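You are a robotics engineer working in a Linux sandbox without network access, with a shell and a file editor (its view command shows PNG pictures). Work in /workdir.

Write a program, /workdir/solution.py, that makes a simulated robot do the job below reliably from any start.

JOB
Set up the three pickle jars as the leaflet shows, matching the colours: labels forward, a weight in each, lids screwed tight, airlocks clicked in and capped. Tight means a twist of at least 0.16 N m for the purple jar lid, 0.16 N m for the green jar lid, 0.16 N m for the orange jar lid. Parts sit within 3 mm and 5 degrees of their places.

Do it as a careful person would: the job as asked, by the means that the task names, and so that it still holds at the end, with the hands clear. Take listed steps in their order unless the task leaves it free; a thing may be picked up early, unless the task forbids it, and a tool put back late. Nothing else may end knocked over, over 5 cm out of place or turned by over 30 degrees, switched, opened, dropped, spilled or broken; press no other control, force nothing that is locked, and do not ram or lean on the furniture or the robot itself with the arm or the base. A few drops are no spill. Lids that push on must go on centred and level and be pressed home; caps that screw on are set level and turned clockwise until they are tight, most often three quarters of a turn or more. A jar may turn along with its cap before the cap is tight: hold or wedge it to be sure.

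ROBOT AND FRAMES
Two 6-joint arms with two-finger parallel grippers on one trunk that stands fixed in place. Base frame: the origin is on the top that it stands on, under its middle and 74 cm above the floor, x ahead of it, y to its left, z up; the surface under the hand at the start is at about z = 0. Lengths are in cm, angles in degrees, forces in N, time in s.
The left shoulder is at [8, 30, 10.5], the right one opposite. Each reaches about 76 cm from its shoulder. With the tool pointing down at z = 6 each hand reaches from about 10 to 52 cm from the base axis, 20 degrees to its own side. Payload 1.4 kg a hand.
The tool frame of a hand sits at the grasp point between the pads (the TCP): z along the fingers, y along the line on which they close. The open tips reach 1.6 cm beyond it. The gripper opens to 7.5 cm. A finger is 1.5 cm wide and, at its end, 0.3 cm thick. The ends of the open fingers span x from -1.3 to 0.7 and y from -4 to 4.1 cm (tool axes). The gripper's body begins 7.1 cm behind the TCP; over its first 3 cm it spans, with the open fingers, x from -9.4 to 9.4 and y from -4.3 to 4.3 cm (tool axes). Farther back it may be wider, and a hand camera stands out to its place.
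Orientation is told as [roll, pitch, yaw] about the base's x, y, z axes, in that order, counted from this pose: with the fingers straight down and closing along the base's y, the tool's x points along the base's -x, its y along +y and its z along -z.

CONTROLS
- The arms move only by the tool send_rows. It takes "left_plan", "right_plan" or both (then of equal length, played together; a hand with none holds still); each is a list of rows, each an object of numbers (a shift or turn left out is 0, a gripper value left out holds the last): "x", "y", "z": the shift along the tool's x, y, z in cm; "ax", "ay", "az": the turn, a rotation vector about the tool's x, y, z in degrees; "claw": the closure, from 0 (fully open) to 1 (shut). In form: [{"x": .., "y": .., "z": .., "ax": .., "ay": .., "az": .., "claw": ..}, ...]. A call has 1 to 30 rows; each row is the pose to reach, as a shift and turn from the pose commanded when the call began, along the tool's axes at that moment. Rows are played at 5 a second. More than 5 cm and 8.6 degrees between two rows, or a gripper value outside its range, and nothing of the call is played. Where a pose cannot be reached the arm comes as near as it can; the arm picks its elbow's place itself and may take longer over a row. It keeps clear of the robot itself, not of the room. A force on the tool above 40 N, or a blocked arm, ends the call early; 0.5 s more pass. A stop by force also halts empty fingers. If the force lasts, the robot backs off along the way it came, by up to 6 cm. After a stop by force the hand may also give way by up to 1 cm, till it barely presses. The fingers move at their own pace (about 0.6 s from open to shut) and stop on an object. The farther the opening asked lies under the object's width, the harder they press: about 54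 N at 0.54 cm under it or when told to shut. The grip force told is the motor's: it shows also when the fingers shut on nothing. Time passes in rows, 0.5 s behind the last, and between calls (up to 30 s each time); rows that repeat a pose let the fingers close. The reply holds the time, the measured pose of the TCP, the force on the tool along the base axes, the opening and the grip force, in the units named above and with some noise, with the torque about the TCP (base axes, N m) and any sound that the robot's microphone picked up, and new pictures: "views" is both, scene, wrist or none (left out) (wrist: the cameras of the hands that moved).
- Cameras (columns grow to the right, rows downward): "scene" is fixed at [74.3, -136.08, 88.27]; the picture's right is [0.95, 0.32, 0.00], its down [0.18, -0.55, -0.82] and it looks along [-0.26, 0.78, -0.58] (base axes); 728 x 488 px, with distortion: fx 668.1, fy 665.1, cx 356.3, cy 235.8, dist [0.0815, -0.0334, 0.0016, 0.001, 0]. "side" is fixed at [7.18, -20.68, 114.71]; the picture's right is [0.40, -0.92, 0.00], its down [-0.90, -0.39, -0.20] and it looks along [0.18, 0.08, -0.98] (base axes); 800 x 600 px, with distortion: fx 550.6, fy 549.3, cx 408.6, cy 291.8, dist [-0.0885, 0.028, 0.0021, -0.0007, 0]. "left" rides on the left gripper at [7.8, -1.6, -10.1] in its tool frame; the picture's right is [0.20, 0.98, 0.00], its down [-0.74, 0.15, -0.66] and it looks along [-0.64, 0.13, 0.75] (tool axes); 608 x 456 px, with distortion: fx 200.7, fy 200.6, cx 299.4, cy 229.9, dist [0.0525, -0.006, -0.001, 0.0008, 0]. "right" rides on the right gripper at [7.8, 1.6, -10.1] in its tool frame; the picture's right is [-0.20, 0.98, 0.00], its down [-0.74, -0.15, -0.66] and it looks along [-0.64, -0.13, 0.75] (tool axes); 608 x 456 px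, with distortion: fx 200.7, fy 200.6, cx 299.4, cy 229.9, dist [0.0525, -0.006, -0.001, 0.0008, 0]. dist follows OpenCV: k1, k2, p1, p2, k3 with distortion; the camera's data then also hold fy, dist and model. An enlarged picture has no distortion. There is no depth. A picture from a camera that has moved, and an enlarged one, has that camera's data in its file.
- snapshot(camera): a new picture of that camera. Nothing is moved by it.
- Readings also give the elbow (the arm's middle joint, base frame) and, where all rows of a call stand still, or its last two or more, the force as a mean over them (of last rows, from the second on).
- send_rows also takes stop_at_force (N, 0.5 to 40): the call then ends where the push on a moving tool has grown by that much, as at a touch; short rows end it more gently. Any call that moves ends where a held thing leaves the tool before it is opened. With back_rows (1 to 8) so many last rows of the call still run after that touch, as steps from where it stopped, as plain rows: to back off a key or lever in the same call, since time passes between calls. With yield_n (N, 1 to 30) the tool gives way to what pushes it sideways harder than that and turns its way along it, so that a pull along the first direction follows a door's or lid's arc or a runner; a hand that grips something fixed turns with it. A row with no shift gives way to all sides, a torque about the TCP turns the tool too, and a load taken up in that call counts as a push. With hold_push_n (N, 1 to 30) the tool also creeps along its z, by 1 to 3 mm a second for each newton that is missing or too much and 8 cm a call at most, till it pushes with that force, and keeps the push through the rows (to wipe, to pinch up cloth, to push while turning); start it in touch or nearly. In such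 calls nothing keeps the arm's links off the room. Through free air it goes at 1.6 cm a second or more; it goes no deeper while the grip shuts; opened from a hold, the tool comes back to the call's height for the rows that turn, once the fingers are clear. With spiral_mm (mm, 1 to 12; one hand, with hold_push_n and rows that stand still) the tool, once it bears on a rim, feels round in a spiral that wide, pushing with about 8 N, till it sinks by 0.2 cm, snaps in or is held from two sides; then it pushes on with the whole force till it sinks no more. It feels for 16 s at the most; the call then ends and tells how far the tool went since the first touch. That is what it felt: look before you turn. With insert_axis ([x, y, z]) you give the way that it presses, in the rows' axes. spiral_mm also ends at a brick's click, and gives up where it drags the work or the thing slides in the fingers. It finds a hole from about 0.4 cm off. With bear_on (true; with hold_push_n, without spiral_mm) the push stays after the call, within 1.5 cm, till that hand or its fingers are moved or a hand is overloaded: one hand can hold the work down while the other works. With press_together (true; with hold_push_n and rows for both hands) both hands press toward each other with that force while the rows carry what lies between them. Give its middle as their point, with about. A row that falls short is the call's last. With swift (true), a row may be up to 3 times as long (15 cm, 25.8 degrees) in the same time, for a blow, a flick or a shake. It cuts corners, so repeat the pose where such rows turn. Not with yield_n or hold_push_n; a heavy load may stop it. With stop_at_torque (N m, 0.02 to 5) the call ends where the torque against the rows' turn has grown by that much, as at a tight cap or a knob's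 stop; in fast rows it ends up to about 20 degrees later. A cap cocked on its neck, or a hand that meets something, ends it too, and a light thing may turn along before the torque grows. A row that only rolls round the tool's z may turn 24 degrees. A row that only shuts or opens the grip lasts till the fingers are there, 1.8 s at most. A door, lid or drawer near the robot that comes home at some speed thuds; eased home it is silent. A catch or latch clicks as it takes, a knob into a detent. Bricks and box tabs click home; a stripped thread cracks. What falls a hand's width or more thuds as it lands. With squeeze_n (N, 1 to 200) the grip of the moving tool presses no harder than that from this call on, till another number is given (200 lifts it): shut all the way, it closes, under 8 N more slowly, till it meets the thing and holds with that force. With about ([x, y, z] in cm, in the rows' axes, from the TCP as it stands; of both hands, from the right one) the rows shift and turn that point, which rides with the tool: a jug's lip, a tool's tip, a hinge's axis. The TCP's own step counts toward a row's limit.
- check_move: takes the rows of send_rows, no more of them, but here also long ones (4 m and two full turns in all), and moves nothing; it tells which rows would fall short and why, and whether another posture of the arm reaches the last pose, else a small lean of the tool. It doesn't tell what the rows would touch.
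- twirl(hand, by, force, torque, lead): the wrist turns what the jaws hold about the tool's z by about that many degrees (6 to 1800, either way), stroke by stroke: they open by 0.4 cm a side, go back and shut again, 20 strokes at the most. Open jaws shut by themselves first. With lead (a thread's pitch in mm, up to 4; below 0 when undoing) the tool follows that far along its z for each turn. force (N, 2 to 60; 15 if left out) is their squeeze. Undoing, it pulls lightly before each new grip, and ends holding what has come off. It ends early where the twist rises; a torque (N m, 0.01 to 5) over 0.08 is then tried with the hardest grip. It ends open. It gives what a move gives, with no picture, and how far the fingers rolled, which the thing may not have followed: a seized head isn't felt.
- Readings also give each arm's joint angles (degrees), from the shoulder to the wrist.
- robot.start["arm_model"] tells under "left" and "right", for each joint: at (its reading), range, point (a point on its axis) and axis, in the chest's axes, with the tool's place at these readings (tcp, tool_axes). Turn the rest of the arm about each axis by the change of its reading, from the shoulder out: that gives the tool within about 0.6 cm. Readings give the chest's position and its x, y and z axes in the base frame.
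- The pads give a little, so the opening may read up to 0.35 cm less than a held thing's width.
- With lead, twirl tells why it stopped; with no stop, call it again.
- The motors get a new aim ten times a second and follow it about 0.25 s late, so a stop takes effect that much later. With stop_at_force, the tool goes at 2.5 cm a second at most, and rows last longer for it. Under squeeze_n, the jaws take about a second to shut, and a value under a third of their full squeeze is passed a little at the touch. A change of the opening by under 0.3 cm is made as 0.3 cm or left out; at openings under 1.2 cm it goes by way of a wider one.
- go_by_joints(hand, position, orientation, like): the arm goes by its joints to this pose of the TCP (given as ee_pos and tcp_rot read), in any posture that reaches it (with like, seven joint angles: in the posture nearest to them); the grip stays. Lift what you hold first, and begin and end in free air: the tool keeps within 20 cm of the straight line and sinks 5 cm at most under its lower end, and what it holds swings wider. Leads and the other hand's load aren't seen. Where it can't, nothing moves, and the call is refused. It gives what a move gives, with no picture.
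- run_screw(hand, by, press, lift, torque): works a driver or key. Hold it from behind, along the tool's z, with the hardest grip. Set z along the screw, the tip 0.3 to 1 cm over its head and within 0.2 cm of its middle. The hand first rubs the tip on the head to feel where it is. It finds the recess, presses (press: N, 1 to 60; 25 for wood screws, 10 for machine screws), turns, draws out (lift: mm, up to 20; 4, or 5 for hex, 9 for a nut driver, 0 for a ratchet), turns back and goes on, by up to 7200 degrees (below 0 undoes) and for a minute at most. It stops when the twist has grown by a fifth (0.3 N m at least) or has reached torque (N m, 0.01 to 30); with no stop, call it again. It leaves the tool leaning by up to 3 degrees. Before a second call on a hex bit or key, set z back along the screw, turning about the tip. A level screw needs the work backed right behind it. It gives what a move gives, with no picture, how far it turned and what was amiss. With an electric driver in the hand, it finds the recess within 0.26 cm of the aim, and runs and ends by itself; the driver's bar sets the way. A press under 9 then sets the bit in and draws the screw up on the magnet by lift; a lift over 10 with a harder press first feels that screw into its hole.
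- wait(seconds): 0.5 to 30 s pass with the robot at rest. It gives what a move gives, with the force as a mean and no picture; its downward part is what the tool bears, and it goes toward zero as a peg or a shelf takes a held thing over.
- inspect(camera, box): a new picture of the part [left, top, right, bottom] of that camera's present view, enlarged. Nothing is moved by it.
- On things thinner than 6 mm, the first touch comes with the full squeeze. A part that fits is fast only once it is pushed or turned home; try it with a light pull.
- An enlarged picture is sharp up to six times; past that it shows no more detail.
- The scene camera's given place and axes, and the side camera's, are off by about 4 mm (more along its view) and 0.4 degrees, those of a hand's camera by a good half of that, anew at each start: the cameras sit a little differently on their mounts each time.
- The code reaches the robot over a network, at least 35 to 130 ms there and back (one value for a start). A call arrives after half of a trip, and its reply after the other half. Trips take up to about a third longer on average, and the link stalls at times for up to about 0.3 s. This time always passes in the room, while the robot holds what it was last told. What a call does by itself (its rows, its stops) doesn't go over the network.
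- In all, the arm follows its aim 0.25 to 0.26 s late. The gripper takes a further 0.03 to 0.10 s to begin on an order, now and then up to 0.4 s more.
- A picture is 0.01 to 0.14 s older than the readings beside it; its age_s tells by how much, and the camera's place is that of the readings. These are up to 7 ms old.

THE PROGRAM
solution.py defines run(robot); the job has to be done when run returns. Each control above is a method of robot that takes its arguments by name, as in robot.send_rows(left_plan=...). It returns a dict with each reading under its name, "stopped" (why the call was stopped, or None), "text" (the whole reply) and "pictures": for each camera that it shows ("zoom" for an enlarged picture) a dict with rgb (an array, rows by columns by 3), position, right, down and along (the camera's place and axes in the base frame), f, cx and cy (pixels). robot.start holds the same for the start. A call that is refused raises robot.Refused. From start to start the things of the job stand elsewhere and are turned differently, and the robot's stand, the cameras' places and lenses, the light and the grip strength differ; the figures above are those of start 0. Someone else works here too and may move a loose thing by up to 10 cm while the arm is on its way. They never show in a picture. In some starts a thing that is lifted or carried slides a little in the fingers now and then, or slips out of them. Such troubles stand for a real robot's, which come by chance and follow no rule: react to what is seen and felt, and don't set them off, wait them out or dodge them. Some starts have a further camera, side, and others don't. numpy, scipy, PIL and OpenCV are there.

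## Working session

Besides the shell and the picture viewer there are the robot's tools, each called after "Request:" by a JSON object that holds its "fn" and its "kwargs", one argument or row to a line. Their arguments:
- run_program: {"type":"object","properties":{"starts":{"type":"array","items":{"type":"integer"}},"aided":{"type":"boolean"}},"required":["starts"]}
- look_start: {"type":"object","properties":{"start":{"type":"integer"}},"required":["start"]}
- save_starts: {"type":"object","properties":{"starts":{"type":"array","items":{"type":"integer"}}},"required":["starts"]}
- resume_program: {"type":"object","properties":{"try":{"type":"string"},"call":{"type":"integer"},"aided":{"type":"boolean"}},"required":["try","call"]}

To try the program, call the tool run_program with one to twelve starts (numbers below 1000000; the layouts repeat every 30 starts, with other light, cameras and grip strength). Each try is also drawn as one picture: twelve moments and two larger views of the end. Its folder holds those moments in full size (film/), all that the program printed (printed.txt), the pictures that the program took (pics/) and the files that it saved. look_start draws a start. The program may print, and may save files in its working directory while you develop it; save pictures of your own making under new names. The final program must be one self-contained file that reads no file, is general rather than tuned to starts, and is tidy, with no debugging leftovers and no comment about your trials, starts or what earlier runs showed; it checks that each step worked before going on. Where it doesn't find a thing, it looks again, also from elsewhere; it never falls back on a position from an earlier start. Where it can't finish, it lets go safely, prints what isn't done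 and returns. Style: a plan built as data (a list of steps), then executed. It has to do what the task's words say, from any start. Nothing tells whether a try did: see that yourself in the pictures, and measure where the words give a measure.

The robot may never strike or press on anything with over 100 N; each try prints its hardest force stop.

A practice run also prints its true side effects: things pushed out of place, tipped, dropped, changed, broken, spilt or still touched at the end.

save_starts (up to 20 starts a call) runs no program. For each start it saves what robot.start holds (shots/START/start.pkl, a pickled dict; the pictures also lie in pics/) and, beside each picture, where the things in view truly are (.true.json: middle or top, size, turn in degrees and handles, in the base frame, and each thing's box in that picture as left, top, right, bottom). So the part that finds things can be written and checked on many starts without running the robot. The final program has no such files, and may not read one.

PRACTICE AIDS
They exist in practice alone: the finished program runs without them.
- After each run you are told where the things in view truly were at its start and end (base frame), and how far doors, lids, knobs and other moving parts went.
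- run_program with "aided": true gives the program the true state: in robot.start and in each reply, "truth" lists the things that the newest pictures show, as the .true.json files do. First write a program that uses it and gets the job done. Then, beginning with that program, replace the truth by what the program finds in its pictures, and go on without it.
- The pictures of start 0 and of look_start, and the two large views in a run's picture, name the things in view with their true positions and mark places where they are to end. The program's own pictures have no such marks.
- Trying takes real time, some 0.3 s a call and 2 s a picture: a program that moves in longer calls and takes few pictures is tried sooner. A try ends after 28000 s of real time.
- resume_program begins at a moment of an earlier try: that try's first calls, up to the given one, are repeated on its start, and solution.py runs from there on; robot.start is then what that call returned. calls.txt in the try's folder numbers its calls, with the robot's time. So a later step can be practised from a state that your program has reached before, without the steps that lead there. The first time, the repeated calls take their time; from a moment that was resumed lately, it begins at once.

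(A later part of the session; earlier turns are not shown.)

```bash
cd /workdir; cat src/h_bench.py src/i_finder.py
```

```text
# ---------------------------------------------------------------- the work top: what is where, and getting about

PARKING = 20
# The quality of a fit from which a thing counts as seen where it is expected.
SEEN = {'jar': 0.33, 'weight': 0.5, 'lid': 0.42, 'airlock': 0.3, 'cap': 0.45, 'rack': 0.45, 'stand': 0.55, 'leaflet': 0.6}

# Convex point sets that make up the robot's mast: foot, strut, neck and head.
MAST = [rings((4.6, 0), (4.6, 5), (3.2, 9)), np.vstack([rings((1.7, 6)), rings((1.9, 54)) - 15.7 * X]),
        np.vstack([rings((2, 54)) - 15.7 * X, rings((2, 64)) - 13 * X]), grid((-13.5, -8.5), (-5.5, 5.5), (62.5, 68))]


def parked(hand, outward):
    """The tool's pose with the arm drawn in and turned so far away from the other."""
    return forward(hand, np.array([outward if hand == 'left' else -outward, -20, 100, 75, 0, 0.0]))


def fence_round(points, margin):
    """Walls at a margin round points of the table."""
    corners = cv2.convexHull(np.float32(points[:, :2]))
    corners = np.pad(cv2.approxPolyDP(corners, 3, True)[:, 0], ((0, 0), (0, 1)))
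    return [block(200, 20, 0, 100).at(frame(corner, bearing(onward - corner) * Z) @ frame(-(20 + margin) * Y))
            for corner, onward in zip(corners, np.roll(corners, -1, 0))]


class Bench:
    def __init__(self, robot):
        self.robot = robot
        self.calibration = Calibration({})
        self.arms = {hand: Arm(robot, hand, self.calibration) for hand in BASES}
        self.things = []
        self.walls = []
        self.unseen = []  # solids that stand in for things not found yet
        self.random = np.random.default_rng(0)

    def find(self, kind, colour=None):
        return [thing for thing in self.things if thing.kind == kind and colour in (None, thing.colour)]

    def besides(self, *things):
        return [other for other in self.things if other not in things]

    def other(self, arm):
        return next(other for other in self.arms.values() if other is not arm)

    def arm_for(self, point):
        """The arm that best takes a look at a point."""
        return min(self.arms.values(), key=lambda arm: norm(point - BASES[arm.hand]) + 25 * (not arm.calibrated))

    def fence_in(self):
        """The room's walls are not measured: the arms stay over the part of the table in use, and before the leaflet's back."""
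        middles = np.array([thing.middle for thing in self.things])
        rack, (leaflet,) = self.calibration.rack(), self.find('leaflet')
        rack = rack @ spin(Z, 180 * (to_local(rack, leaflet.middle)[1] < 0))
        known, depth = [middles], to_local(rack, middles)[:, 1].max() + 11
        for hand, base in BASES.items():
            tools = np.array([read_pose(self.robot.start, hand), parked(hand, PARKING)])
            known += [base + rings((9, 0)), *(place(tool) + rings((5, 0)) for tool in tools)]
            balls = np.vstack([*arm_balls(hand, backward(hand, tools)), *carried(tools, hand_balls(hand, FULLY_OPEN))])
            depth = max(depth, (to_local(rack, balls[:, :3])[:, 1] + balls[:, 3]).max() + 0.5)
        self.walls = [*fence_round(np.vstack(known), 13), block(200, 20, 0, 100).at(rack @ frame((depth + 20) * Y))]

    def solids(self, arm, things=None):
        """All that an arm has to keep clear of: as it is now, or among the given things with the other arm parked."""
        other = self.other(arm)
        tool = other.tool if things is None else parked(other.hand, PARKING)
        balls = np.vstack([arm_balls(other.hand, backward(other.hand, tool)), carried(tool, np.array([(-1, 0, -8, 11.0)])),
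                           (*BASES[other.hand], 8.2)])
        return (ROBOT_SOLIDS + self.walls + self.unseen + [drum(radius, -radius, radius).at(frame(middle)) for *middle, radius in balls]
                + solids_of(self.besides(arm.held) if things is None else things))

    def travel(self, arm, goal):
        way = route(arm, goal, self.solids(arm), self.random)
        if way is None:
            arm.shunned.append(goal)
            raise Trouble(f'the {arm.hand} arm has no clear way')
        stopped = arm.follow(way)
        arm.check_load()
        for tolerance in (0.3, 1.0):
            if not stopped and tolerance < norm(place(arm.tool) - place(goal)) < 3:
                stopped = arm.move(goal)
        if stopped or norm(place(arm.tool) - place(goal)) > 1.5:
            arm.shunned.append(goal)
            raise Trouble(f'the {arm.hand} arm did not get there: {stopped}')

    def rise(self, arm):
        """Lift the tool over all that stands near it."""
        near = [thing.points() for thing in self.besides(arm.held) if thing.kind in PARTS and norm(thing.middle - place(arm.tool)) < 15]
        height = max([9.6] + [points[:, 2].max() for points in near]) + 3 + 5 * (arm.held is not None) - place(arm.tool)[2]
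        if height > 0:
            arm.follow(within_limits(arm, line(arm.tool, moved(arm.tool, height * Z))))

    def park(self, arm, outward=PARKING):
        if norm(place(arm.tool) - place(parked(arm.hand, outward))) > 3:
            self.travel(arm, parked(arm.hand, outward))

    def engage(self, arm):
        """Get an arm ready for work: the other one out of the way, and its own errors known."""
        self.park(self.other(arm))
        if not arm.calibrated:
            self.calibrate(arm)

    def viewpoint(self, arm, point, distance, azimuth, tilt):
        """A tool pose with a clear view of a point, about so far ahead of the fingers and pointing about so."""
        heading = bearing(point - BASES[arm.hand])
        azimuths, tilts, distances = grid(heading + np.arange(-120, 121, 15), np.arange(-10, 71, 10),
                                          distance * np.array([1, 0.7, 1.4, 2])).T
        tools = frame(point) @ facing(azimuths, tilts) @ frame(-distances[:, None] * Z)
        solids = self.solids(arm)
        least = 1.5 if arm.calibrated else 3.5
        cost = hardship(arm, tools, arm.opening, solids, least=least, easy=least + 1.5)
        cost += np.abs(wrapped(azimuths - azimuth)) / 25 + np.abs(tilts - tilt) / 15 + 2 * np.abs(np.log(distances / distance))
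        able = np.flatnonzero(np.isfinite(cost))
        if not len(able):
            raise Trouble(f'the {arm.hand} arm cannot get a view of it')
        eyes = place(tools[able] @ self.calibration.mounts[arm.hand])
        rays = point + np.linspace(0.05, 1, 20)[:, None] * (eyes[:, None] - point)
        others = [solid for solid in solids if solid.distance(point) > 1.0]
        cost[able] += 5 * ramp(clearance(np.pad(rays, ((0, 0), (0, 0), (0, 1))), others), 2, 0)
        return tools[cost.argmin()]

    def face(self, arm, point, distance, azimuth=None, tilt=30):
        """Bring an arm's camera to a view of a point, by default from the side of the arm's base."""
        azimuth = bearing(point - BASES[arm.hand]) if azimuth is None else azimuth
        self.travel(arm, self.viewpoint(arm, point, distance, azimuth, tilt))

    def screens(self, thing):
        """All that may hide a thing."""
        screens = MAST + [screen for arm in self.arms.values() for screen in arm.screens()]
        for arm in self.arms.values():
            if arm.held:
                arm.held.pose = arm.load
        for other in self.besides(thing):
            below = thing.pocket and other.pocket == thing.pocket and other.shape.seat < thing.shape.seat
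            if not below and (other.kind not in ('rack', 'stand') or thing.kind == 'stand'):
                points = other.points()
                if other.kind == 'leaflet':
                    points = points[points[:, 2] > 4]
                screens.append(np.maximum(points, [-np.inf, -np.inf, RACK_TOP]) if other.pocket else points)
        return screens

    def view(self, eye, thing, points=None):
        """A view of a thing from an arm or a fixed camera; if points are given, enlarged to their part of the picture."""
        view = eye.look(points)
        view.screens = self.screens(thing)
        return view

    def sight_rack(self, arm):
        """The rack's pose as the arm has to aim at it from here, or None; each sighting improves the calibration."""
        rack, = self.find('rack')
        view = self.view(arm, rack)
        local = self.calibration.learn(arm.hand, arm.reading, view, rack)
        rack.pose = self.calibration.rack()
        return local

    def calibrate(self, arm):
        """Look at the rack with the wrist in many postures."""
        rack, = self.find('rack')
        sightings = 0
        for along, distance, azimuth, tilt in ((0, 20, 0, 35), (0, 16, -60, 25), (-6, 12, -90, 45), (6, 12, -20, 55),
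                                               (-5, 12, 0, 10), (6, 12, 50, 45), (0, 16, 90, 25), (0, 14, 20, 20)):
            point = place(rack.pose @ frame([along, 0, 2]))
            self.face(arm, point, distance, bearing(point - BASES[arm.hand]) + azimuth, tilt)
            sightings += self.sight_rack(arm) is not None
        if sightings < 4:
            raise Trouble(f'the {arm.hand} hand camera does not make out the rack')
        arm.calibrated = True

    def measure(self, eye, thing, doubt=1.0):
        """Measure a thing that lies within a few times doubt of where it was. Returns its pose as it is seen, or None."""
        middle, points = thing.middle, thing.points()
        view = self.view(eye, thing, points + 1.5 * doubt * np.sign(points - middle))
        turns = doubt * np.linspace(-36, 36, 7) if thing.shape.period > 1 or lean(thing.pose) > 30 else np.zeros(1)
        poses = spread(turned(thing.pose, np.outer(turns, Z), middle), grid(*2 * [doubt * np.linspace(-2.5, 2.5, 15)], (0,)))
        found = best_of([fit_resting(view, thing, thing.pose, doubt), locate(view, thing, poses, 3, 0.8 * doubt)])
        if found.quality < SEEN[thing.kind] or found.in_sight < 0.25:
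            return None
        if thing.kind == 'jar':
            note_labels(view, thing, found)
        if not thing.pocket:
            thing.pose = found.pose
            thing.pose = moved(found.pose, (middle - thing.middle) * Z)
        return found.pose

    def find_cocked(self, arm, thing):
        """The pose of a part that has caught at a slant on its seat, or None."""
        points = thing.points()
        tilts, ways = grid((12, 24, 36), np.arange(0, 360, 30)).T
        poses = turned(thing.pose, tilts[:, None] * spin(Z, ways)[:, :3, 0], place(thing.pose))
        poses = spread(poses, grid(*2 * [np.linspace(-1.2, 1.2, 7)], (-0.4, 0.2, 0.8)))
        found = locate(self.view(arm, thing, points + 2 * np.sign(points - thing.middle)), thing, poses, 8, 0.8)
        return found.pose if found and found.quality > SEEN[thing.kind] + 0.08 and found.in_sight > 0.45 else None

    def measure_held(self, arm):
        """Measure how the held part sits in the fingers. True if it is seen there."""
        arm.check_load()
        thing = arm.held
        thing.pose = arm.load
        if thing.kind not in PARTS:
            return False
        view = arm.look(thing.points() + np.sign(thing.points() - thing.middle))
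        view.screens = arm.screens()[:4]
        found = fit_held(view, thing, arm.tool, arm.hold, arm.first_hold)
        if found.quality < SEEN[thing.kind]:
            return False
        hold = np.linalg.inv(arm.tool) @ found.pose
        if thing.kind == 'jar':
            note_labels(view, thing, found)
            if max(found.by_piece[-4:]) < 0.5 and (found.quality < 0.55 or slide(arm.hold, hold)[0] < 0.8):
                return False
        thing.pose, arm.hold = found.pose, hold
        return True




# ---------------------------------------------------------------- finding the things

# A weight may pass for a cap, but no cap for a weight; so the weight is tried first.
WANTED = [(kind, colour) for kind in ('lid', 'airlock', 'jar') for colour in COLOURS] + 3 * [('weight', None), ('cap', None)]
# The pieces that tell a part from others of its colour, and how well one of them and the whole have to fit.
TELLING = {'jar': ([0], 0.33), 'weight': ([1], 0.42), 'lid': ([2, 3], 0.45), 'airlock': ([2], 0.42), 'cap': ([1, 2], 0.48)}


def table_spots(step):
    """Spots of the table's plane about as far out as the arms reach."""
    spots = grid(np.arange(-4, 95, step), np.arange(-115, 115, step), (0,))
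    return spots[np.min([norm(spots - base) for base in BASES.values()], 0) < 88]


def spots_round(middle, reach, step):
    return middle * [1, 1, 0] + grid(*2 * [np.arange(-reach, reach + 0.01, step)], (0,))


class Finder(Bench):
    def __init__(self, robot):
        super().__init__(robot)
        self.cameras = [FixedCamera(robot, name) for name in ('side', 'scene') if name in robot.start['pictures']]
        self.pockets = {}  # each colour's x along the rack
        self.homes = []  # the stand as it was first seen, if it has been
        self.lost = []  # things as they were last thought to be, before they were dropped or found to be gone

    def missing(self):
        return list(collections.Counter(WANTED) - collections.Counter((thing.kind, thing.colour) for thing in self.things))

    def seat(self, kind, colour):
        return self.calibration.rack() @ frame([self.pockets[colour], 0, SHAPES[kind].seat])

    def fitted(self, kind, colour):
        return next((thing for thing in self.find(kind) if thing.pocket == colour), None)

    def on_table(self, kind, spots, tilts=None):
        """The poses in which a thing may lie at those of the spots that are free."""
        taken = ROBOT_SOLIDS + solids_of(self.things)
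        return spread(stances(kind, tilts), spots[clearance(as_balls(spots[:, None] + Z), taken, 2.0) > 0.8])

    def places(self, kind):
        """The poses among which a thing is sought."""
        spots, rack = table_spots({'rack': 2, 'leaflet': 3, 'stand': 1.5}.get(kind, 0.8)), place(self.calibration.rack())
        if kind == 'rack':
            return spread(stances(kind), spots[(spots[:, 0] > 10) & (norm(spots) < 80)])
        poses = self.on_table(kind, spots[norm(spots - rack) < 70])
        if kind == 'leaflet':
            return poses[(norm(place(poses) - rack) > 20) & ((unit(place(poses) - rack) * poses[:, :3, 1]).sum(1) > 0.75)]
        return poses

    def seek_large(self, kind, eyes):
        """Find the rack, the leaflet or the stand. True if it is known now."""
        if self.find(kind):
            return True
        thing = Thing(kind, None, np.eye(4))
        fits = [locate(self.view(eye, thing), thing, self.places(kind), 8, 5 if kind == 'leaflet' else 3) for eye in eyes]
        found = best_of(found for found in fits if found and found.quality > SEEN[kind] + 0.1 and found.in_sight > 0.45)
        if not found:
            return False
        thing.pose = found.pose
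        self.things.append(thing)
        if kind == 'rack':
            self.calibration.state[-3:] = *place(thing.pose)[:2], bearing(thing.pose[:3, 0])
        elif kind == 'stand':
            self.homes = self.homes or [Thing(kind, None, thing.pose)]
            thing.pose = swung(thing.pose, 180 * (thing.pose[:3, 0] @ self.homes[0].pose[:3, 0] < 0))
        return True

    def identify(self, eye, colour, spot):
        """Enlarge a spot. Returns the part of this colour (None: white) that it shows most likely, and the merit of that."""
        view = self.view(eye, Thing('cap', None, frame(spot)), spot + grid((-4.5, 4.5), (-4.5, 4.5), (0, 9 if colour else 2)))
        choices = [(None, -1)]
        for kind in dict.fromkeys(kind for kind, wanted in WANTED if wanted == colour):
            may_be_upset = any(old.kind == kind for old in self.lost)
            for tilt in SHAPES[kind].tilts[:None if may_be_upset else 1]:
                thing = Thing(kind, colour, frame(spot))
                found = self.locate_near(view, thing, spot, tilt)
                if found and found.in_sight > 0.45:
                    thing.pose = moved(found.pose, max(0, -thing.points(found.pose)[:, 2].min()) * Z)
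                    if kind == 'jar':
                        note_labels(view, thing, found)
                    choices.append((thing, self.merit(thing, found)))
            if max(merit for _, merit in choices) > 0.05:
                break
        return max(choices, key=lambda choice: choice[1])

    def let_downs(self, thing):
        """How often a part like this has been thought to lie here, and was then missed."""
        return sum(old.kind == thing.kind and norm(old.middle - thing.middle) < 2 and old.upset == thing.upset for old in self.lost)

    def merit(self, thing, found):
        """How convincing a fit of a part is: above 0 if it will do."""
        pieces, least = TELLING[thing.kind]
        merit = (found.quality + np.take(found.by_piece, pieces).max()) / 2 - least - 0.1 * thing.upset
        return min(merit, merit * ramp(found.in_sight, 0.4, 0.75)) - 0.06 * self.let_downs(thing)

    def pocket_spots(self):
        """The middles of the pockets that are thought to be empty."""
        spots = apply(self.calibration.rack(), np.outer(POCKETS, X))
        return [spot for spot in spots if all(norm((thing.middle - spot)[:2]) > 2.5 for thing in self.things if thing.kind in PARTS)]

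    def locate_near(self, view, thing, spot, tilt):
        """The best fit of a part that rests near a spot, on the table or in the pocket there; or None."""
        count = 3 if thing.kind in ROUND and tilt % 180 == 0 else 6
        pocket = next((pocket for pocket in self.pocket_spots() if norm(pocket - spot) < 2.5), None)
        if pocket is None:
            return locate(view, thing, self.on_table(thing.kind, spots_round(spot, 4, 0.4), [tilt]), count, 1.0)
        poses = stances(thing.kind, (0, 25, 50, 180) if thing.kind == 'airlock' else [tilt])
        poses = spread(poses, spots_round(pocket, 0.5 if thing.kind == 'jar' else 2.5, 0.5) + POCKET_FLOOR * Z)
        on_tip = frame(spots_round(pocket, 1.3, 1.3) + POCKET_FLOOR * Z) if thing.kind == 'airlock' else ()
        return best_of([locate(view, thing, poses, count, 1.0), *(fit_resting(view, thing, pose, 0.6) for pose in on_tip)])

    def candidates(self, eye):
        """Give the parts, with their merits, that this eye sees where one of the missing ones may be."""
        tried = []
        for kind, colour in self.missing():
            if (kind, colour) not in self.missing():
                continue
            sought = Thing(kind, colour, np.eye(4))
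            view = self.view(eye, sought)
            if colour is None:
                view.screens += [thing.points() for thing in self.find('rack') + self.find('stand')]
            poses = likely_poses(view, sought, self.places(kind), 3 if colour else 8, 5)
            pockets = [spot for spot in self.pocket_spots() if view.shows(view.pixel(spot)) and eye in self.cameras]
            for spot in [place(pose @ frame(sought.shape.middle * Z)) * [1, 1, 0] for pose in poses] + pockets:
                if (kind, colour) in self.missing() and not any(old == colour and norm(at - spot) < 2.5 for old, at in tried):
                    tried.append((colour, spot))
                    yield self.identify(eye, colour, spot)

    def is_new(self, thing):
        """Whether a part is one of the missing ones, and at a free place."""
        others = solids_of(self.besides(*self.find('rack')))
        return (thing.kind, thing.colour) in self.missing() and clearance(as_balls(thing.middle), others) > 0.5

    def seek_parts(self, eyes, checked):
        """Find those of the missing parts that these eyes see; go closer to doubtful ones, and note the spots checked."""
        doubtful = []
        for eye in eyes:
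            for thing, merit in self.candidates(eye):
                if merit > 0.12 and self.is_new(thing) and not thing.upset:
                    self.things.append(thing)
                elif merit > -0.1:
                    doubtful.append((thing, merit))
        for thing, merit in sorted(doubtful, key=lambda choice: -choice[1]):
            spot = thing.middle * [1, 1, 0]
            looks = sum(norm(spot - old) < 2.5 for old in checked)
            if self.is_new(thing) and looks < (3 if merit > -0.03 else 1):
                checked.append(spot)
                self.allow_for_missing()
                with contextlib.suppress(Trouble):
                    arm = self.arm_for(spot)
                    self.engage(arm)
                    self.face(arm, thing.middle, 14, bearing(spot - BASES[arm.hand]) + (0, 70, -70)[looks], 15)
                    thing, merit = self.identify(arm, thing.colour, spot)
                if merit > 0 and self.is_new(thing):
                    self.things.append(thing)

    def allow_for_missing(self):
        """Keep the arms above the parts that may be anywhere."""
        height = max(({'jar': 9.6, 'airlock': 7.6}.get(kind, 2.5) for kind, _ in self.missing()), default=0)
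        self.unseen = [block(200, 200, 0, height)] if height else []

    def eyes(self):
        return self.cameras + [arm for arm in self.arms.values() if arm.calibrated]

    def poses_to_search_from(self):
        """Move the arms to one pose after another, and give the eyes that have a new view each time."""
        yield self.eyes()
        for hand, outward in itertools.product(('right', 'left'), (-15, -45, PARKING)):
            with contextlib.suppress(Trouble):
                self.rise(self.arms[hand])
                self.park(self.arms[hand], outward)
                yield self.eyes()
        for arm in (self.arms['right'], self.arms['left']):
            for distance, heading in itertools.product((45, 22, 65), range(-60, 91, 30)):
                spot = BASES[arm.hand] * [1, 1, 0] + distance * spin(Z, heading if arm.hand == 'right' else -heading)[:3, 0]
                if clearance(as_balls(spot + Z), self.walls + solids_of(self.find('leaflet'))) > 3:
                    with contextlib.suppress(Trouble):
                        self.engage(arm)
                        self.face(arm, spot, 22, tilt=10)
                        yield [arm]

    def search(self):
        """Look from ever new places until no part is missing."""
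        checked = []
        for eyes in self.poses_to_search_from():
            self.seek_large('stand', eyes)
            self.seek_parts(eyes, checked)
            self.allow_for_missing()
            if not self.missing():
                return self.fence_in()
        self.unseen = []
        raise NotFound('not found: ' + ', '.join(str(Thing(*wanted, None)) for wanted in self.missing()))

    def forget(self, thing):
        self.things.remove(thing)
        self.lost.append(thing)

    def lose(self, thing):
        self.forget(thing)
        raise Trouble(f'the {thing} is no longer where it was')

    def review(self, *exempt):
        """Check with the fixed cameras that the loose things are where they were."""
        unchecked = [thing for thing in self.besides(*exempt) if thing.loose and not self.let_downs(thing)]
        for camera in self.cameras:
            view = camera.look() if unchecked else None
            for thing in unchecked[:]:
                view.screens = self.screens(thing)
                if view.shows(view.pixel(thing.points())).all() and view.hides(thing.points()).mean() < 0.1:
                    poses = spread(thing.pose[None], spots_round(0 * Z, 0.8, 0.4))
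                    if contrasts(view, likeness(view, thing), thing.kind, poses).max() > 0.2:
                        unchecked.remove(thing)
                    elif all(self.measure(eye, thing) is None for eye in self.cameras):
                        self.lose(thing)

    def read_label(self, jar):
        """Turn a jar's frame so that its label is in front."""
        def sure():
            return np.ptp(np.sort(jar.labels)[-2:]) > 0.6

        for camera in self.cameras:
            if not sure():
                self.measure(camera, jar, 0.5)
        arm = self.arm_for(jar.middle)
        azimuths = bearing(jar.pose[:3, 1]) + 90 * np.arange(4)
        for face in np.argsort(np.abs(wrapped(azimuths - bearing(jar.middle - BASES[arm.hand])))):
            if not sure() and jar.labels[face] > -0.7:
                with contextlib.suppress(Trouble):
                    self.engage(arm)
                    self.face(arm, jar.middle, 10, azimuths[face], 25)
                    self.measure(arm, jar)
        face = np.argmax(jar.labels)
        jar.pose, jar.labels = jar.pose @ FACES[face], np.roll(jar.labels, -face)

    def align(self, camera):
        """Correct a fixed camera's pose, so that it sees the rack where the arm does."""
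        rack, = self.find('rack')
        view = self.view(camera, rack, rack.points() + 3 * np.sign(rack.points() - rack.middle))
        leeway = freedom(rack.pose, place(camera.pose), camera.pose[:3, :3], [0.6, 0.6, 0.7], [0.4] * 3)
        found = fit(view, rack, rack.pose, leeway, search_reaches(3 * view.focal[0] / view.depth(rack.middle)))
        if found.quality > SEEN['rack'] and found.in_sight > 0.3:
            camera.pose = rack.pose @ np.linalg.inv(found.pose) @ camera.pose

    def read_rack(self):
        """Turn the rack's frame so that its labels are in front, and tell the pockets by their colours."""
        rack, = self.find('rack')
        leaflet, = self.find('leaflet')
        labels = np.zeros((2, 3, 3))
        likelier = 180 * ((leaflet.middle - rack.middle) @ rack.pose[:3, 1] < 0)
        for along, side in itertools.product((0, -8, 8), (likelier, likelier + 180)):
            with contextlib.suppress(Trouble):
                arm = self.arm_for(place(rack.pose @ spin(Z, side) @ frame(-40 * Y)))
                self.engage(arm)
                self.face(arm, place(rack.pose @ spin(Z, side) @ frame([along, -4.5, 1])), 12, bearing(rack.pose[:3, 1]) + side)
                seen = self.sight_rack(arm)
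                labels += rack_labels(self.view(arm, rack), rack.pose if seen is None else seen)
            (best, face, order), (second, *_), *_ = sorted(
                ((labels[face, range(3), order].sum(), face, order)
                 for face in range(2) for order in itertools.permutations(range(3))), reverse=True)
            if best > second + 0.2:
                self.calibration.state[-1] += 180 * face
                rack.pose = self.calibration.rack()
                self.pockets = {COLOURS[colour]: x for colour, x in zip(order, POCKETS)}
                return
        raise Trouble("the rack's labels cannot be made out")

    def survey(self):
        """Find the rack and the leaflet, and learn the errors of the right arm and the fixed cameras."""
        self.things, self.unseen = [], [block(200, 200, 0, 9.6)]
        for outward in (None, PARKING, -15, -45):
            for arm in self.arms.values() if outward else ():
                with contextlib.suppress(Trouble):
                    self.park(arm, outward)
            if self.seek_large('rack', self.cameras) and any(
                    self.seek_large('leaflet', eyes) for eyes in (self.cameras, self.arms.values())):
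                break
        else:
            raise Trouble('the rack and the leaflet are not both in sight')
        self.fence_in()
        self.park(self.arms['left'])
        self.calibrate(self.arms['right'])
        self.park(self.arms['right'])
        for camera in self.cameras:
            self.align(camera)
```

```bash
cd /workdir; cat src/c_things.py src/d_vision.py; cat dev/lowtest.py
```

```text
# ---------------------------------------------------------------- the things

COLOURS = ('purple', 'green', 'orange')
PARTS = ('jar', 'weight', 'lid', 'airlock', 'cap')
ROUND = ('weight', 'lid', 'cap')
POCKETS = (-10.0, 0.0, 10.0)
POCKET_FLOOR, RACK_TOP = 0.8, 2.5


def rings(*cuts):
    """Points on circles (radius, z) about the z axis."""
    around = np.linspace(0, 2 * np.pi, 48, endpoint=False)
    return np.vstack([np.c_[r * np.cos(around), r * np.sin(around), np.full(48, z)] for r, z in cuts])


def slab(xs, ys, zs):
    """Points along the long edges of a box."""
    return grid(np.linspace(*xs, 16), ys, zs)


def rounded_square(half, rounding, zs):
    return np.vstack([rings(*((rounding, z) for z in zs)) + corner
                      for corner in grid((-1, 1), (-1, 1), (0,)) * (half - rounding)])


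@dataclass
class Shape:
    """A kind of thing. Its origin is the middle of its foot (an airlock's tip), with z up when it is fitted."""
    solids: list  # what it fills
    pieces: list  # convex pieces whose outlines show in a picture: (points, how the inside looks)
    middle: float = 0.0  # z of its middle
    grip_z: float = 0.0  # z at which the fingers take it
    grip_width: float = 0.0
    seat: float = 0.0  # z of its origin over the table when it is fitted
    entry: float = 0.0  # how far above its seat it begins to go in
    period: float = 1.0  # the least turn about z after which its outline is the same
    tilts: tuple = (0,)  # the leans at which it can rest on the table, the usual one first


LABEL = grid((-1.85, 1.85), (-2.8,), (3.22, 4.96))  # the white field on a jar's front
FACES = spin(Z, np.arange(0, 360, 90))
BOARD = frame([0, -9.5, 0], [-29, 0, 0])
SHAPES = {
    'jar': Shape([block(2.8, 2.8, 0, 7.2, 0.5), drum(2.8, 0, 7.2), drum(2.55, 7.2, 9.4)],
                 [(rounded_square(2.6, 0.7, (0.3, 6.35)), 'pickles'), (rounded_square(2.8, 0.75, (0, 6.8)), 'glass'),
                  (rings((2.5, 7.6), (2.5, 9.4)), 'glass'), *((label, 'label') for label in apply(FACES, LABEL))],
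                 4.0, 4.8, 5.6, POCKET_FLOOR, 1.7, period=90, tilts=(0, 90)),
    'weight': Shape([drum(1.9, 0, 0.9), drum(0.8, 0.9, 2.45)],
                    [(rings((1.75, 0), (1.9, 0.15), (1.9, 0.75), (1.75, 0.9)), 'pale'),
                     (rings((0.78, 2.0), (0.8, 2.2), (0.62, 2.45)), 'knob')],
                    1.0, 2.0, 1.6, 7.2, 3.0, tilts=(0, 127)),
    'lid': Shape([drum(2.95, 0, 1.8), drum(1.0, 1.8, 2.4)],
                 [(rings((2.94, 0), (2.95, 1.83)), 'paint'), (rings((2.95, 1.83)), 'top'),
                  (rings((0.99, 1.83), (0.97, 2.4)), 'dark'), (rings((2.62, 0)), 'cavity')],
                 1.2, 1.35, 5.8, 8.8, 1.4, tilts=(0, 90, 180)),
    'airlock': Shape([drum(0.45, 0, 0.9), drum(0.9, 0.9, 1.7), drum(1.5, 1.7, 6.7)],
                     [(rings((0.28, 0), (0.42, 0.35), (0.42, 0.72)), 'plastic'), (rings((0.78, 0.9), (0.78, 1.5)), 'plastic'),
                      (rings((0.78, 1.5), (1.48, 2.3), (1.48, 3.1)), 'plastic'), (rings((0.8, 3.1), (0.8, 5.4)), 'plastic'),
                      (rings((1.48, 4.55), (1.48, 4.7)), 'thin plastic'), (rings((1.48, 3.1), (1.48, 6.7)), 'glass')],
                     3.35, 4.2, 2.96, 10.3, 0.9, tilts=(90,)),
    'cap': Shape([drum(1.9, 0, 1.6)],
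                 [(rings((1.88, 0), (1.88, 1.5), (1.8, 1.6)), 'pale'), (rings((1.82, 1.58)), 'bright'),
                  (rings((1.6, 0)), 'cavity')], 0.8, 1.35, 3.76, 15.7, 1.3, tilts=(0, 90, 180)),
    'rack': Shape([block(15, 4.5, 0, RACK_TOP), block(17.5, 1.3, 0, 0.3), block(16.8, 0.5, 0, 0.5)],
                  [(slab((-15, 15), (side * 2.9, side * 4.5), (0, RACK_TOP)), 'wood') for side in (-1, 1)]
                  + [(slab((-14.8, 14.8), (-3, 3), (0, RACK_TOP)), 'wood')]
                  + [(slab((x - 3.08, x + 3.08), (-3.08, 3.08), (RACK_TOP,)), 'hollow') for x in POCKETS],
                  1.2, period=180),
    'stand': Shape([block(9.5, 2.2, 0, 1.8), *(drum(2.2, 0, 1.8).at(frame(x * X)) for x in range(-6, 7, 3))],
                   [(slab((-9.5, 9.5), (-2.2, 2.2), (0, 1.8)), 'wood')], 0.9, 1.35, 4.4, period=180),
    'leaflet': Shape([Solid(BOARD @ frame([0, 5, 15]), np.array([21, 5, 15.5]))],
                     [(apply(BOARD, slab((-21, 21), (0,), (0, 30.4))), 'bright')], 13.0, period=360),
}


@dataclass(eq=False)
class Thing:
    kind: str
    colour: str
    pose: np.ndarray
    pocket: str = None  # the colour of the jar that it has been fitted to
    labels: np.ndarray = field(default_factory=lambda: np.zeros(4))  # the evidence for a label on each of a jar's faces
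    turned: float = 0.0  # how far a lid has been screwed on
    clicked: bool = False

    def __str__(self):
        return f'{self.colour or ""} {self.kind}'.strip()

    @property
    def shape(self):
        return SHAPES[self.kind]

    @property
    def middle(self):
        return place(self.pose) + self.shape.middle * self.pose[:3, 2]

    @property
    def loose(self):
        return self.kind in (*PARTS, 'stand') and not self.pocket

    @property
    def upset(self):
        return self.kind != 'airlock' and lean(self.pose) > 60

    def solids(self, pose=None):
        return [solid.at(self.pose if pose is None else pose) for solid in self.shape.solids]

    def points(self, pose=None):
        return np.vstack([solid.points() for solid in self.solids(pose)])


def stance(kind, tilt):
    """The pose of a thing that leans so on the table, with its middle over the origin."""
    shape = SHAPES[kind]
    pose = spin(Y, -tilt) @ frame(-shape.middle * Z)
    return moved(pose, -min(apply(pose, points)[:, 2].min() for points, _ in shape.pieces) * Z)


def solids_of(things):
    return [solid for thing in things for solid in thing.solids()]


# ---------------------------------------------------------------- measuring in pictures

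# Each colour's hues (where they begin, are sure, and end) and the saturation at which it is sure.
HUES = {'purple': ((270, 288, 342, 356), 0.42), 'green': ((48, 62, 132, 150), 0.42),
        'orange': ((12, 20, 31, 38), 0.5), 'wood': ((24, 32, 48, 58), 0.33)}
ON_TOP = ('top', 'dark', 'bright', 'hollow')  # the looks of pieces that show from above only


def saturation(rgb):
    return np.ptp(rgb, axis=-1) / (rgb.max(-1) + 12)


def tint(rgb, colour, faint=False):
    """How surely (0 to 1) the pixels have this colour, which is faint behind glass."""
    hues, sure = HUES[colour]
    hue = cv2.cvtColor(np.float32(rgb), cv2.COLOR_RGB2HSV)[..., 0] if rgb.size else rgb[..., 0]
    strength = np.interp(saturation(rgb), (0.04, 0.16, sure), (0, 0.7, 1)) if faint else ramp(saturation(rgb), 0.14, sure)
    return np.float32(np.interp(hue, hues, (0, 1, 1, 0)) * strength)


def edge_likeness(look, colour, inner, outer):
    """How well (0 to 1) the colours inside and outside an edge suit a piece with this look."""
    light = (inner.sum(-1) + 20) / (outer.sum(-1) + 20)
    if look in ('paint', 'pickles', 'wood'):
        colour = 'wood' if look == 'wood' else colour
        return ramp(tint(inner, colour) - tint(outer, colour), 0.12, 0.5)
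    if look in ('plastic', 'thin plastic'):
        as_vivid = ramp(np.ptp(outer, axis=-1) / (np.ptp(inner, axis=-1) + 1), 0.5, 0.85)
        return ramp(tint(inner, colour) - tint(outer, colour) * as_vivid, 0.12, 0.5) * (1 if look == 'plastic' else 0.5)
    if look == 'dark':
        return tint(outer, colour) * ramp(light, 0.87, 0.6)
    if look == 'hollow':
        return 0.5 * tint(outer, 'wood') * ramp(light, 0.92, 0.7)
    if look == 'cavity':
        return ramp(light, 0.95, 0.8) * (tint(outer, colour) if colour else ramp(saturation(outer), 0.35, 0.2))
    if look == 'glass':
        return 0.6 - 0.5 * tint(inner, colour) * ramp(tint(outer, colour), 0.6, 0.2)
    if look == 'label':
        return ramp((inner.min(-1) + 10) / (outer.min(-1) + 10), 1.2, 1.6) * ramp(saturation(outer) - saturation(inner), 0.04, 0.16)
    if look == 'top':
        return tint(inner, colour) * ramp(light, 1.05, 1.2)
    if look == 'bright':
        return ramp(saturation(inner), 0.35, 0.2) * ramp(light, 1.02, 1.15)
    return ramp(saturation(inner), 0.5, 0.35)


def camera_pose(picture):
    u, _, v = np.linalg.svd(np.column_stack([picture['right'], picture['down'], picture['along']]))
    pose = frame(picture['position'])
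    pose[:3, :3] = u @ v
    return pose


class View:
    """A picture with its camera's pose and lens, and the convex point sets that hide parts of it."""

    def __init__(self, picture, pose, balance, screens=()):
        self.image = cv2.GaussianBlur(picture['rgb'].astype(np.float32), (0, 0), 0.7) * np.float32(balance)
        self.size = np.array(self.image.shape[1::-1])
        self.focal = np.array([picture['f'], picture.get('fy', picture['f'])])
        self.centre = np.array([picture['cx'], picture['cy']])
        self.lens = picture.get('dist', (0, 0, 0, 0))[:4]
        self.pose = pose
        self.screens = list(screens)

    def depth(self, points):
        return (points - place(self.pose)) @ self.pose[:3, 2]

    def flat(self, points):
        local = to_local(self.pose, points)
        return local[..., :2] / np.maximum(local[..., 2:], 0.05)

    def pixel(self, points):
        x, y = np.moveaxis(self.flat(points), -1, 0)
        k1, k2, p1, p2 = self.lens
        r2 = np.minimum(x * x + y * y, 4)
        scale = 1 + k1 * r2 + k2 * r2 * r2
        bent = [x * scale + 2 * p1 * x * y + p2 * (r2 + 2 * x * x), y * scale + p1 * (r2 + 2 * y * y) + 2 * p2 * x * y]
        return np.stack(bent, -1) * self.focal + self.centre

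    def shows(self, pixels, margin=3):
        return ((pixels >= margin) & (pixels <= self.size - 1 - margin)).all(-1)

    def sample(self, pixels, image=None):
        image = self.image if image is None else image
        where = pixels.astype(np.float32).reshape(len(pixels), -1, 2)
        values = cv2.remap(image, where, None, cv2.INTER_LINEAR, borderMode=cv2.BORDER_REPLICATE)
        return values.reshape(pixels.shape[:-1] + image.shape[2:])

    def hull(self, points):
        """The points that make the outline of a convex set, in order."""
        points = points[self.depth(points) > 0.8]
        if len(points) < 3:
            return points[:0]
        return points[cv2.convexHull(self.flat(points).astype(np.float32), returnPoints=False)[:, 0]]

    def covers(self, hull, points, margin):
        """Which points appear inside an outline, or within a margin (as an angle in radians) of it."""
        if len(hull) < 3:
            return np.zeros(len(points), bool)
        corners = self.flat(hull)
        outward = unit(np.roll(corners, -1, 0) - corners)[:, ::-1] * [1, -1]
        return (self.flat(points) @ outward.T - (corners * outward).sum(1) < margin).all(1)

    def hides(self, points, margin=0.012):
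        hidden = np.zeros(len(points), bool)
        for screen in self.screens:
            covered = self.covers(self.hull(screen), points, margin)
            if covered.any():
                walls = ConvexHull(screen).equations
                outward = walls[(points @ walls[:, :3].T + walls[:, 3]).argmax(1), :3]
                hidden |= covered & ((outward * unit(place(self.pose) - points)).sum(1) < 0.25)
        return hidden


def turned_away(piece, eye):
    """Whether a piece that shows from one side only has its back to the eye."""
    points, look = piece
    middle = points.mean(0)
    if look == 'label':
        return unit(eye - middle) @ unit(middle * [1, 1, 0]) < 0.3
    return look in ON_TOP and eye[2] < points[:, 2].min() + 1 or look == 'cavity' and eye[2] > -2


def outline(view, shape, pose):
    """The outline of a shape: its points in sight, their tangents and pieces, and what share of all they are."""
    hulls = [view.hull(apply(pose, points)) for points, _ in shape.pieces]
    spacing = max(0.06, 2.5 * norm(place(pose) - place(view.pose)) / view.focal[0])
    parts, eye = [np.zeros((0, 7))], to_local(pose, place(view.pose))
    for index, hull in enumerate(hulls):
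        if len(hull) < 3 or turned_away(shape.pieces[index], eye):
            continue
        sides = np.roll(hull, -1, 0) - hull
        ends = np.cumsum(norm(sides))
        along = np.arange(spacing / 2, ends[-1], spacing * (0.4 if shape.pieces[index][1] == 'label' else 1))
        side = np.searchsorted(ends, along)
        tangents = unit(sides[side])
        points = hull[side] + sides[side] - tangents * (ends[side] - along)[:, None]
        keep = np.ones(len(points), bool)
        for other, (_, look) in enumerate(shape.pieces):
            if other != index and look == shape.pieces[index][1] and look not in ('hollow', 'label'):
                keep &= ~view.covers(hulls[other], points, -0.001)
        parts.append(np.c_[points, tangents, np.full(len(points), index)][keep])
    edges = np.vstack(parts)
    seen = view.shows(view.pixel(edges[:, :3])) & ~view.hides(edges[:, :3])
    return edges[seen, :3], edges[seen, 3:6], edges[seen, 6], seen.sum() / max(len(seen), 1)


def edges_across(view, thing, pixels, outward, pieces, reach):
    """The offsets and scores of the edges that lie on short lines across an outline."""
    steps = np.arange(-reach - 4, reach + 5)
    lines = pixels[:, None] + steps[:, None] * outward[:, None]
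    along = outward[:, None, ::-1] * [1.5, -1.5]
    colours = sum(view.sample(lines + k * along) for k in (-1, 0, 1)) / 3
    slope = norm(colours[:, 2:] - colours[:, :-2]) * 160 / (colours[:, 1:-1].max(-1) + 40)
    before, peak, after = slope[:, 2:-4], slope[:, 3:-3], slope[:, 4:-2]
    inner, outer = (colours[:, 1:-7] + colours[:, 2:-6]) / 2, (colours[:, 6:-2] + colours[:, 7:-1]) / 2
    sharpness = peak - np.minimum(slope[:, :-6], slope[:, 6:])
    scores = ramp(np.minimum(sharpness, 3 * sharpness - peak), 3, 14) * (peak > before) * (peak >= after)
    scores *= view.shows(lines[:, 4:-4])
    for index, (_, look) in enumerate(thing.shape.pieces):
        own = pieces == index
        scores[own] *= edge_likeness(look, thing.colour, inner[own], outer[own])
    offsets = steps[4:-4] + 0.5 * (before - after) / np.minimum(before - 2 * peak + after, -1e-6)
    return np.where(scores > 0, offsets, 0), scores.astype(float)


def consensus(offsets, scores, slopes, amounts, blur, draws=600):
    """Of many changes that put a few outline points on edges, the one that puts the most of them there."""
    count, reach = slopes.shape[1], offsets.shape[1] // 2
    if not scores.any():
        return -amounts
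    drawn = np.random.default_rng(0).choice(scores.size, (draws, count + 1), p=scores.ravel() / scores.sum())
    chosen = slopes[drawn // scores.shape[1]] / blur
    stiffness = np.swapaxes(chosen, 1, 2) @ chosen + np.eye(count)
    pull = np.einsum('dpc,dp->dc', chosen, offsets.ravel()[drawn] / blur) - amounts
    changes = np.vstack([np.zeros(count), np.linalg.solve(stiffness, pull[..., None])[..., 0]])
    steps = np.arange(-reach, reach + 1)
    support = np.minimum(scores @ np.exp(-0.5 * ((steps[:, None] - steps) / blur) ** 2), 1)
    expected = np.rint(changes @ slopes.T).astype(int)
    found = support[np.arange(len(slopes)), np.clip(expected, -reach, reach) + reach] * (np.abs(expected) <= reach)
    return changes[(found.mean(1) - 0.003 * np.square(amounts + changes).sum(1)).argmax()]


@dataclass
class Fit:
    pose: np.ndarray
    quality: float  # the share of the visible outline that lies on a suitable edge
    in_sight: float  # the share of the outline that is visible
    by_piece: list  # the quality of each piece's outline
    amounts: np.ndarray
    covariance: np.ndarray


def fit(view, thing, start, freedom, reaches=(20, 10, 5, 3)):
    """Move a thing from a start pose until its outline lies on the picture's edges.

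    The columns of freedom are the shifts and turns (in the start's axes) that are one standard deviation.
    """
    count = freedom.shape[1]

    def pose_at(amounts):
        step = amounts @ freedom.T
        return start @ frame(step[..., :3], step[..., 3:])

    amounts, weights, stiffness = np.zeros(count), np.zeros(1), np.eye(count)
    for reach in reaches:
        pose = pose_at(amounts)
        points, tangents, pieces, in_sight = outline(view, thing.shape, pose)
        if len(points) < 12:
            return Fit(start, 0.0, 0.0, [0.0] * len(thing.shape.pieces), np.zeros(count), np.eye(count))
        pixels = view.pixel(points)
        outward = unit(view.pixel(points + 0.01 * tangents) - pixels)[:, ::-1] * [1, -1]
        offsets, scores = edges_across(view, thing, pixels, outward, pieces, reach)
        nudged = apply(pose_at(amounts + 1e-3 * np.eye(count)), to_local(pose, points))
        slopes = ((view.pixel(nudged) - pixels) * outward).sum(-1).T / 1e-3
        change = consensus(offsets, scores, slopes, amounts, max(reach / 9, 1.0))
        for blur in np.repeat(np.geomspace(max(reach / 6, 1.5), max(reach / 12, 0.8), 3), 2):
            misses = offsets - (slopes @ change)[:, None]
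            pulls = scores * np.exp(-0.5 * (misses / blur) ** 2)
            total = pulls.sum(1)
            weights = total / (total + 0.05)
            weighted = slopes.T * weights / (4 * blur * blur)
            stiffness = weighted @ slopes + np.eye(count)
            change += np.linalg.solve(stiffness, weighted @ ((pulls * misses).sum(1) / (total + 1e-9)) - amounts - change)
        amounts = amounts + change
    by_piece = [weights[pieces == index].sum() / max((pieces == index).sum(), 1) for index in range(len(thing.shape.pieces))]
    due = np.array([look != 'label' for _, look in thing.shape.pieces])[pieces.astype(int)]
    return Fit(pose_at(amounts), weights.sum() / max(due.sum(), 12), in_sight, by_piece, amounts, np.linalg.inv(stiffness))


def freedom(pose, about, axes, shifts, turns):
    """Freedom for a fit: spreads of shifts along the given axes, and of turns round them at a point."""
    axes, lever = pose[:3, :3].T @ axes, to_local(pose, about)
    turning = axes * turns
    return np.block([[axes * shifts, np.radians(np.cross(lever, turning.T).T)], [np.zeros((3, 3)), turning]])


class Calibration:
    """A Kalman filter over both arms' errors and the rack's place, fed with pictures of the rack."""

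    def __init__(self, mounts):
        self.mounts = mounts
        self.state = np.zeros(2 * len(ERROR_SPREAD) + 3)
        self.covariance = np.diag(np.square(2 * ERROR_SPREAD + [1.5, 1.5, 3.0]))

    def errors(self, hand, state=None):
        first = len(ERROR_SPREAD) * (hand == 'right')
        return (self.state if state is None else state)[..., first:first + len(ERROR_SPREAD)]

    def shift(self, hand, state=None):
        """What makes up for the errors in the working posture, where the TCP truly is where it reads."""
        posture = np.array([0, 25, 72.5, 82.5, 0, 0])
        return place(forward(hand, posture) - forward(hand, posture + joint_errors(posture, self.errors(hand, state))))

    def tool(self, hand, reading, state=None):
        """Where the tool truly is when it reads so."""
        joints = backward(hand, reading)
        return moved(forward(hand, joints + joint_errors(joints, self.errors(hand, state))), self.shift(hand, state))

    def joints(self, hand, tool, straightest=ELBOW_BEND):
        """The joint readings at which the tool truly is there."""
        joints = backward(hand, moved(tool, -self.shift(hand)), straightest)
        return joints - joint_errors(joints, self.errors(hand))

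    def camera(self, hand, reading, state=None):
        errors = self.errors(hand, state)
        return self.tool(hand, reading, state) @ frame(errors[..., 12:15], errors[..., 15:]) @ self.mounts[hand]

    def rack(self, state=None):
        x, y, yaw = np.moveaxis((self.state if state is None else state)[..., -3:], -1, 0)
        return frame(np.stack([x, y, 0 * x], -1), yaw[..., None] * Z)

    def learn(self, hand, reading, view, rack):
        """Take in a picture. Returns the rack's pose as this arm has to aim at it from here, or None."""
        states = self.state + 1e-3 * np.vstack([np.zeros(len(self.state)), np.eye(len(self.state))])
        seen = np.linalg.inv(self.camera(hand, reading, states)) @ self.rack(states)
        slopes = between(seen[0], seen[1:]).T / 1e-3
        start = view.pose @ seen[0]
        play = freedom(start, place(view.pose), np.eye(3), [0.06] * 3, [0.2] * 3)
        spread = np.linalg.cholesky(slopes @ self.covariance @ slopes.T + play @ play.T)
        pixels = 2.5 * view.focal[0] * math.sqrt(np.square(spread[:3]).sum()) / norm(place(seen[0]))
        found = fit(view, rack, start, spread, search_reaches(pixels))
        if found.quality < 0.45 or found.in_sight < 0.12:
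            return None
        gain = self.covariance @ slopes.T @ np.linalg.inv(spread).T
        self.state = self.state + gain @ found.amounts
        self.covariance = self.covariance + gain @ (found.covariance - np.eye(6)) @ gain.T
        return self.camera(hand, reading) @ np.linalg.inv(view.pose) @ found.pose


def search_reaches(pixels):
    """Ever shorter search lines for a fit whose start may be so many pixels off."""
    return [reach for reach in (48, 32, 20, 20, 10, 10) if reach < 1.6 * pixels] + [6, 4, 3]


from full import *
import glob
ims=[]
for f in sorted(glob.glob(sys.argv[1]+'/low/*.pkl')):
    v,w,jar,lid,tw,tj=pickle.load(open(f,'rb')); unpack(v)
    screens=v.screens; v.screens=screens[:-0 or None]
    # the lid
    v.screens=[s for s in screens if norm(s.mean(0)-lid.middle)>1.5]
    gl=best_of(fit_resting(v,lid,moved(lid.pose,s),0.3) for s in GROPING[1:])
    shift=place(gl.pose)-place(lid.pose)
    gj=fit(v,jar,moved(jar.pose,shift),freedom(jar.pose,place(lid.pose),np.eye(3),[0.25,0.25,0.15],[1,1,2]))
    v.screens.append(lid.points(gl.pose))
    start=moved(w.pose,shift)
    gd=best_of(fit(v,w,moved(start,s),freedom(start,place(start),np.eye(3),[0.25,0.25,0.05],[0.3,0.3,0.01]),(10,6,4,3)) for s in GROPING[1:])
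    ray=unit((place(gd.pose)-place(v.pose))*[1,1,0]); side=np.cross(Z,ray); true=np.array(tw['centre'])-tj['centre']
    o1=place(gd.pose)-place(gl.pose); o2=place(gd.pose)-place(gj.pose@frame(6.4*Z))
    print(f.split('/')[-1],'q lid %.2f jar %.2f disc %.2f vis %.2f'%(gl.quality,gj.quality,gd.quality,gd.in_sight),'true',np.array([true@ray,true@side]),'by lid',np.array([o1@ray,o1@side,o1[2]+1.6]),'by jar',np.array([o2@ray,o2@side,o2[2]]))
    im=dbg.draw(v,w,gd.pose,k=2); v.screens=v.screens[:-1]; im=dbg.draw(v,lid,gl.pose,im,k=2,col=(255,0,0))
    c=(v.pixel(w.middle+shift)*2).astype(int); im=np.pad(im,((200,200),(300,300),(0,0)))[c[1]+50:c[1]+350,c[0]+40:c[0]+560]
    ims.append(im)
Image.fromarray(dbg.tile(ims,3)).save('/tmp/m.png')
```

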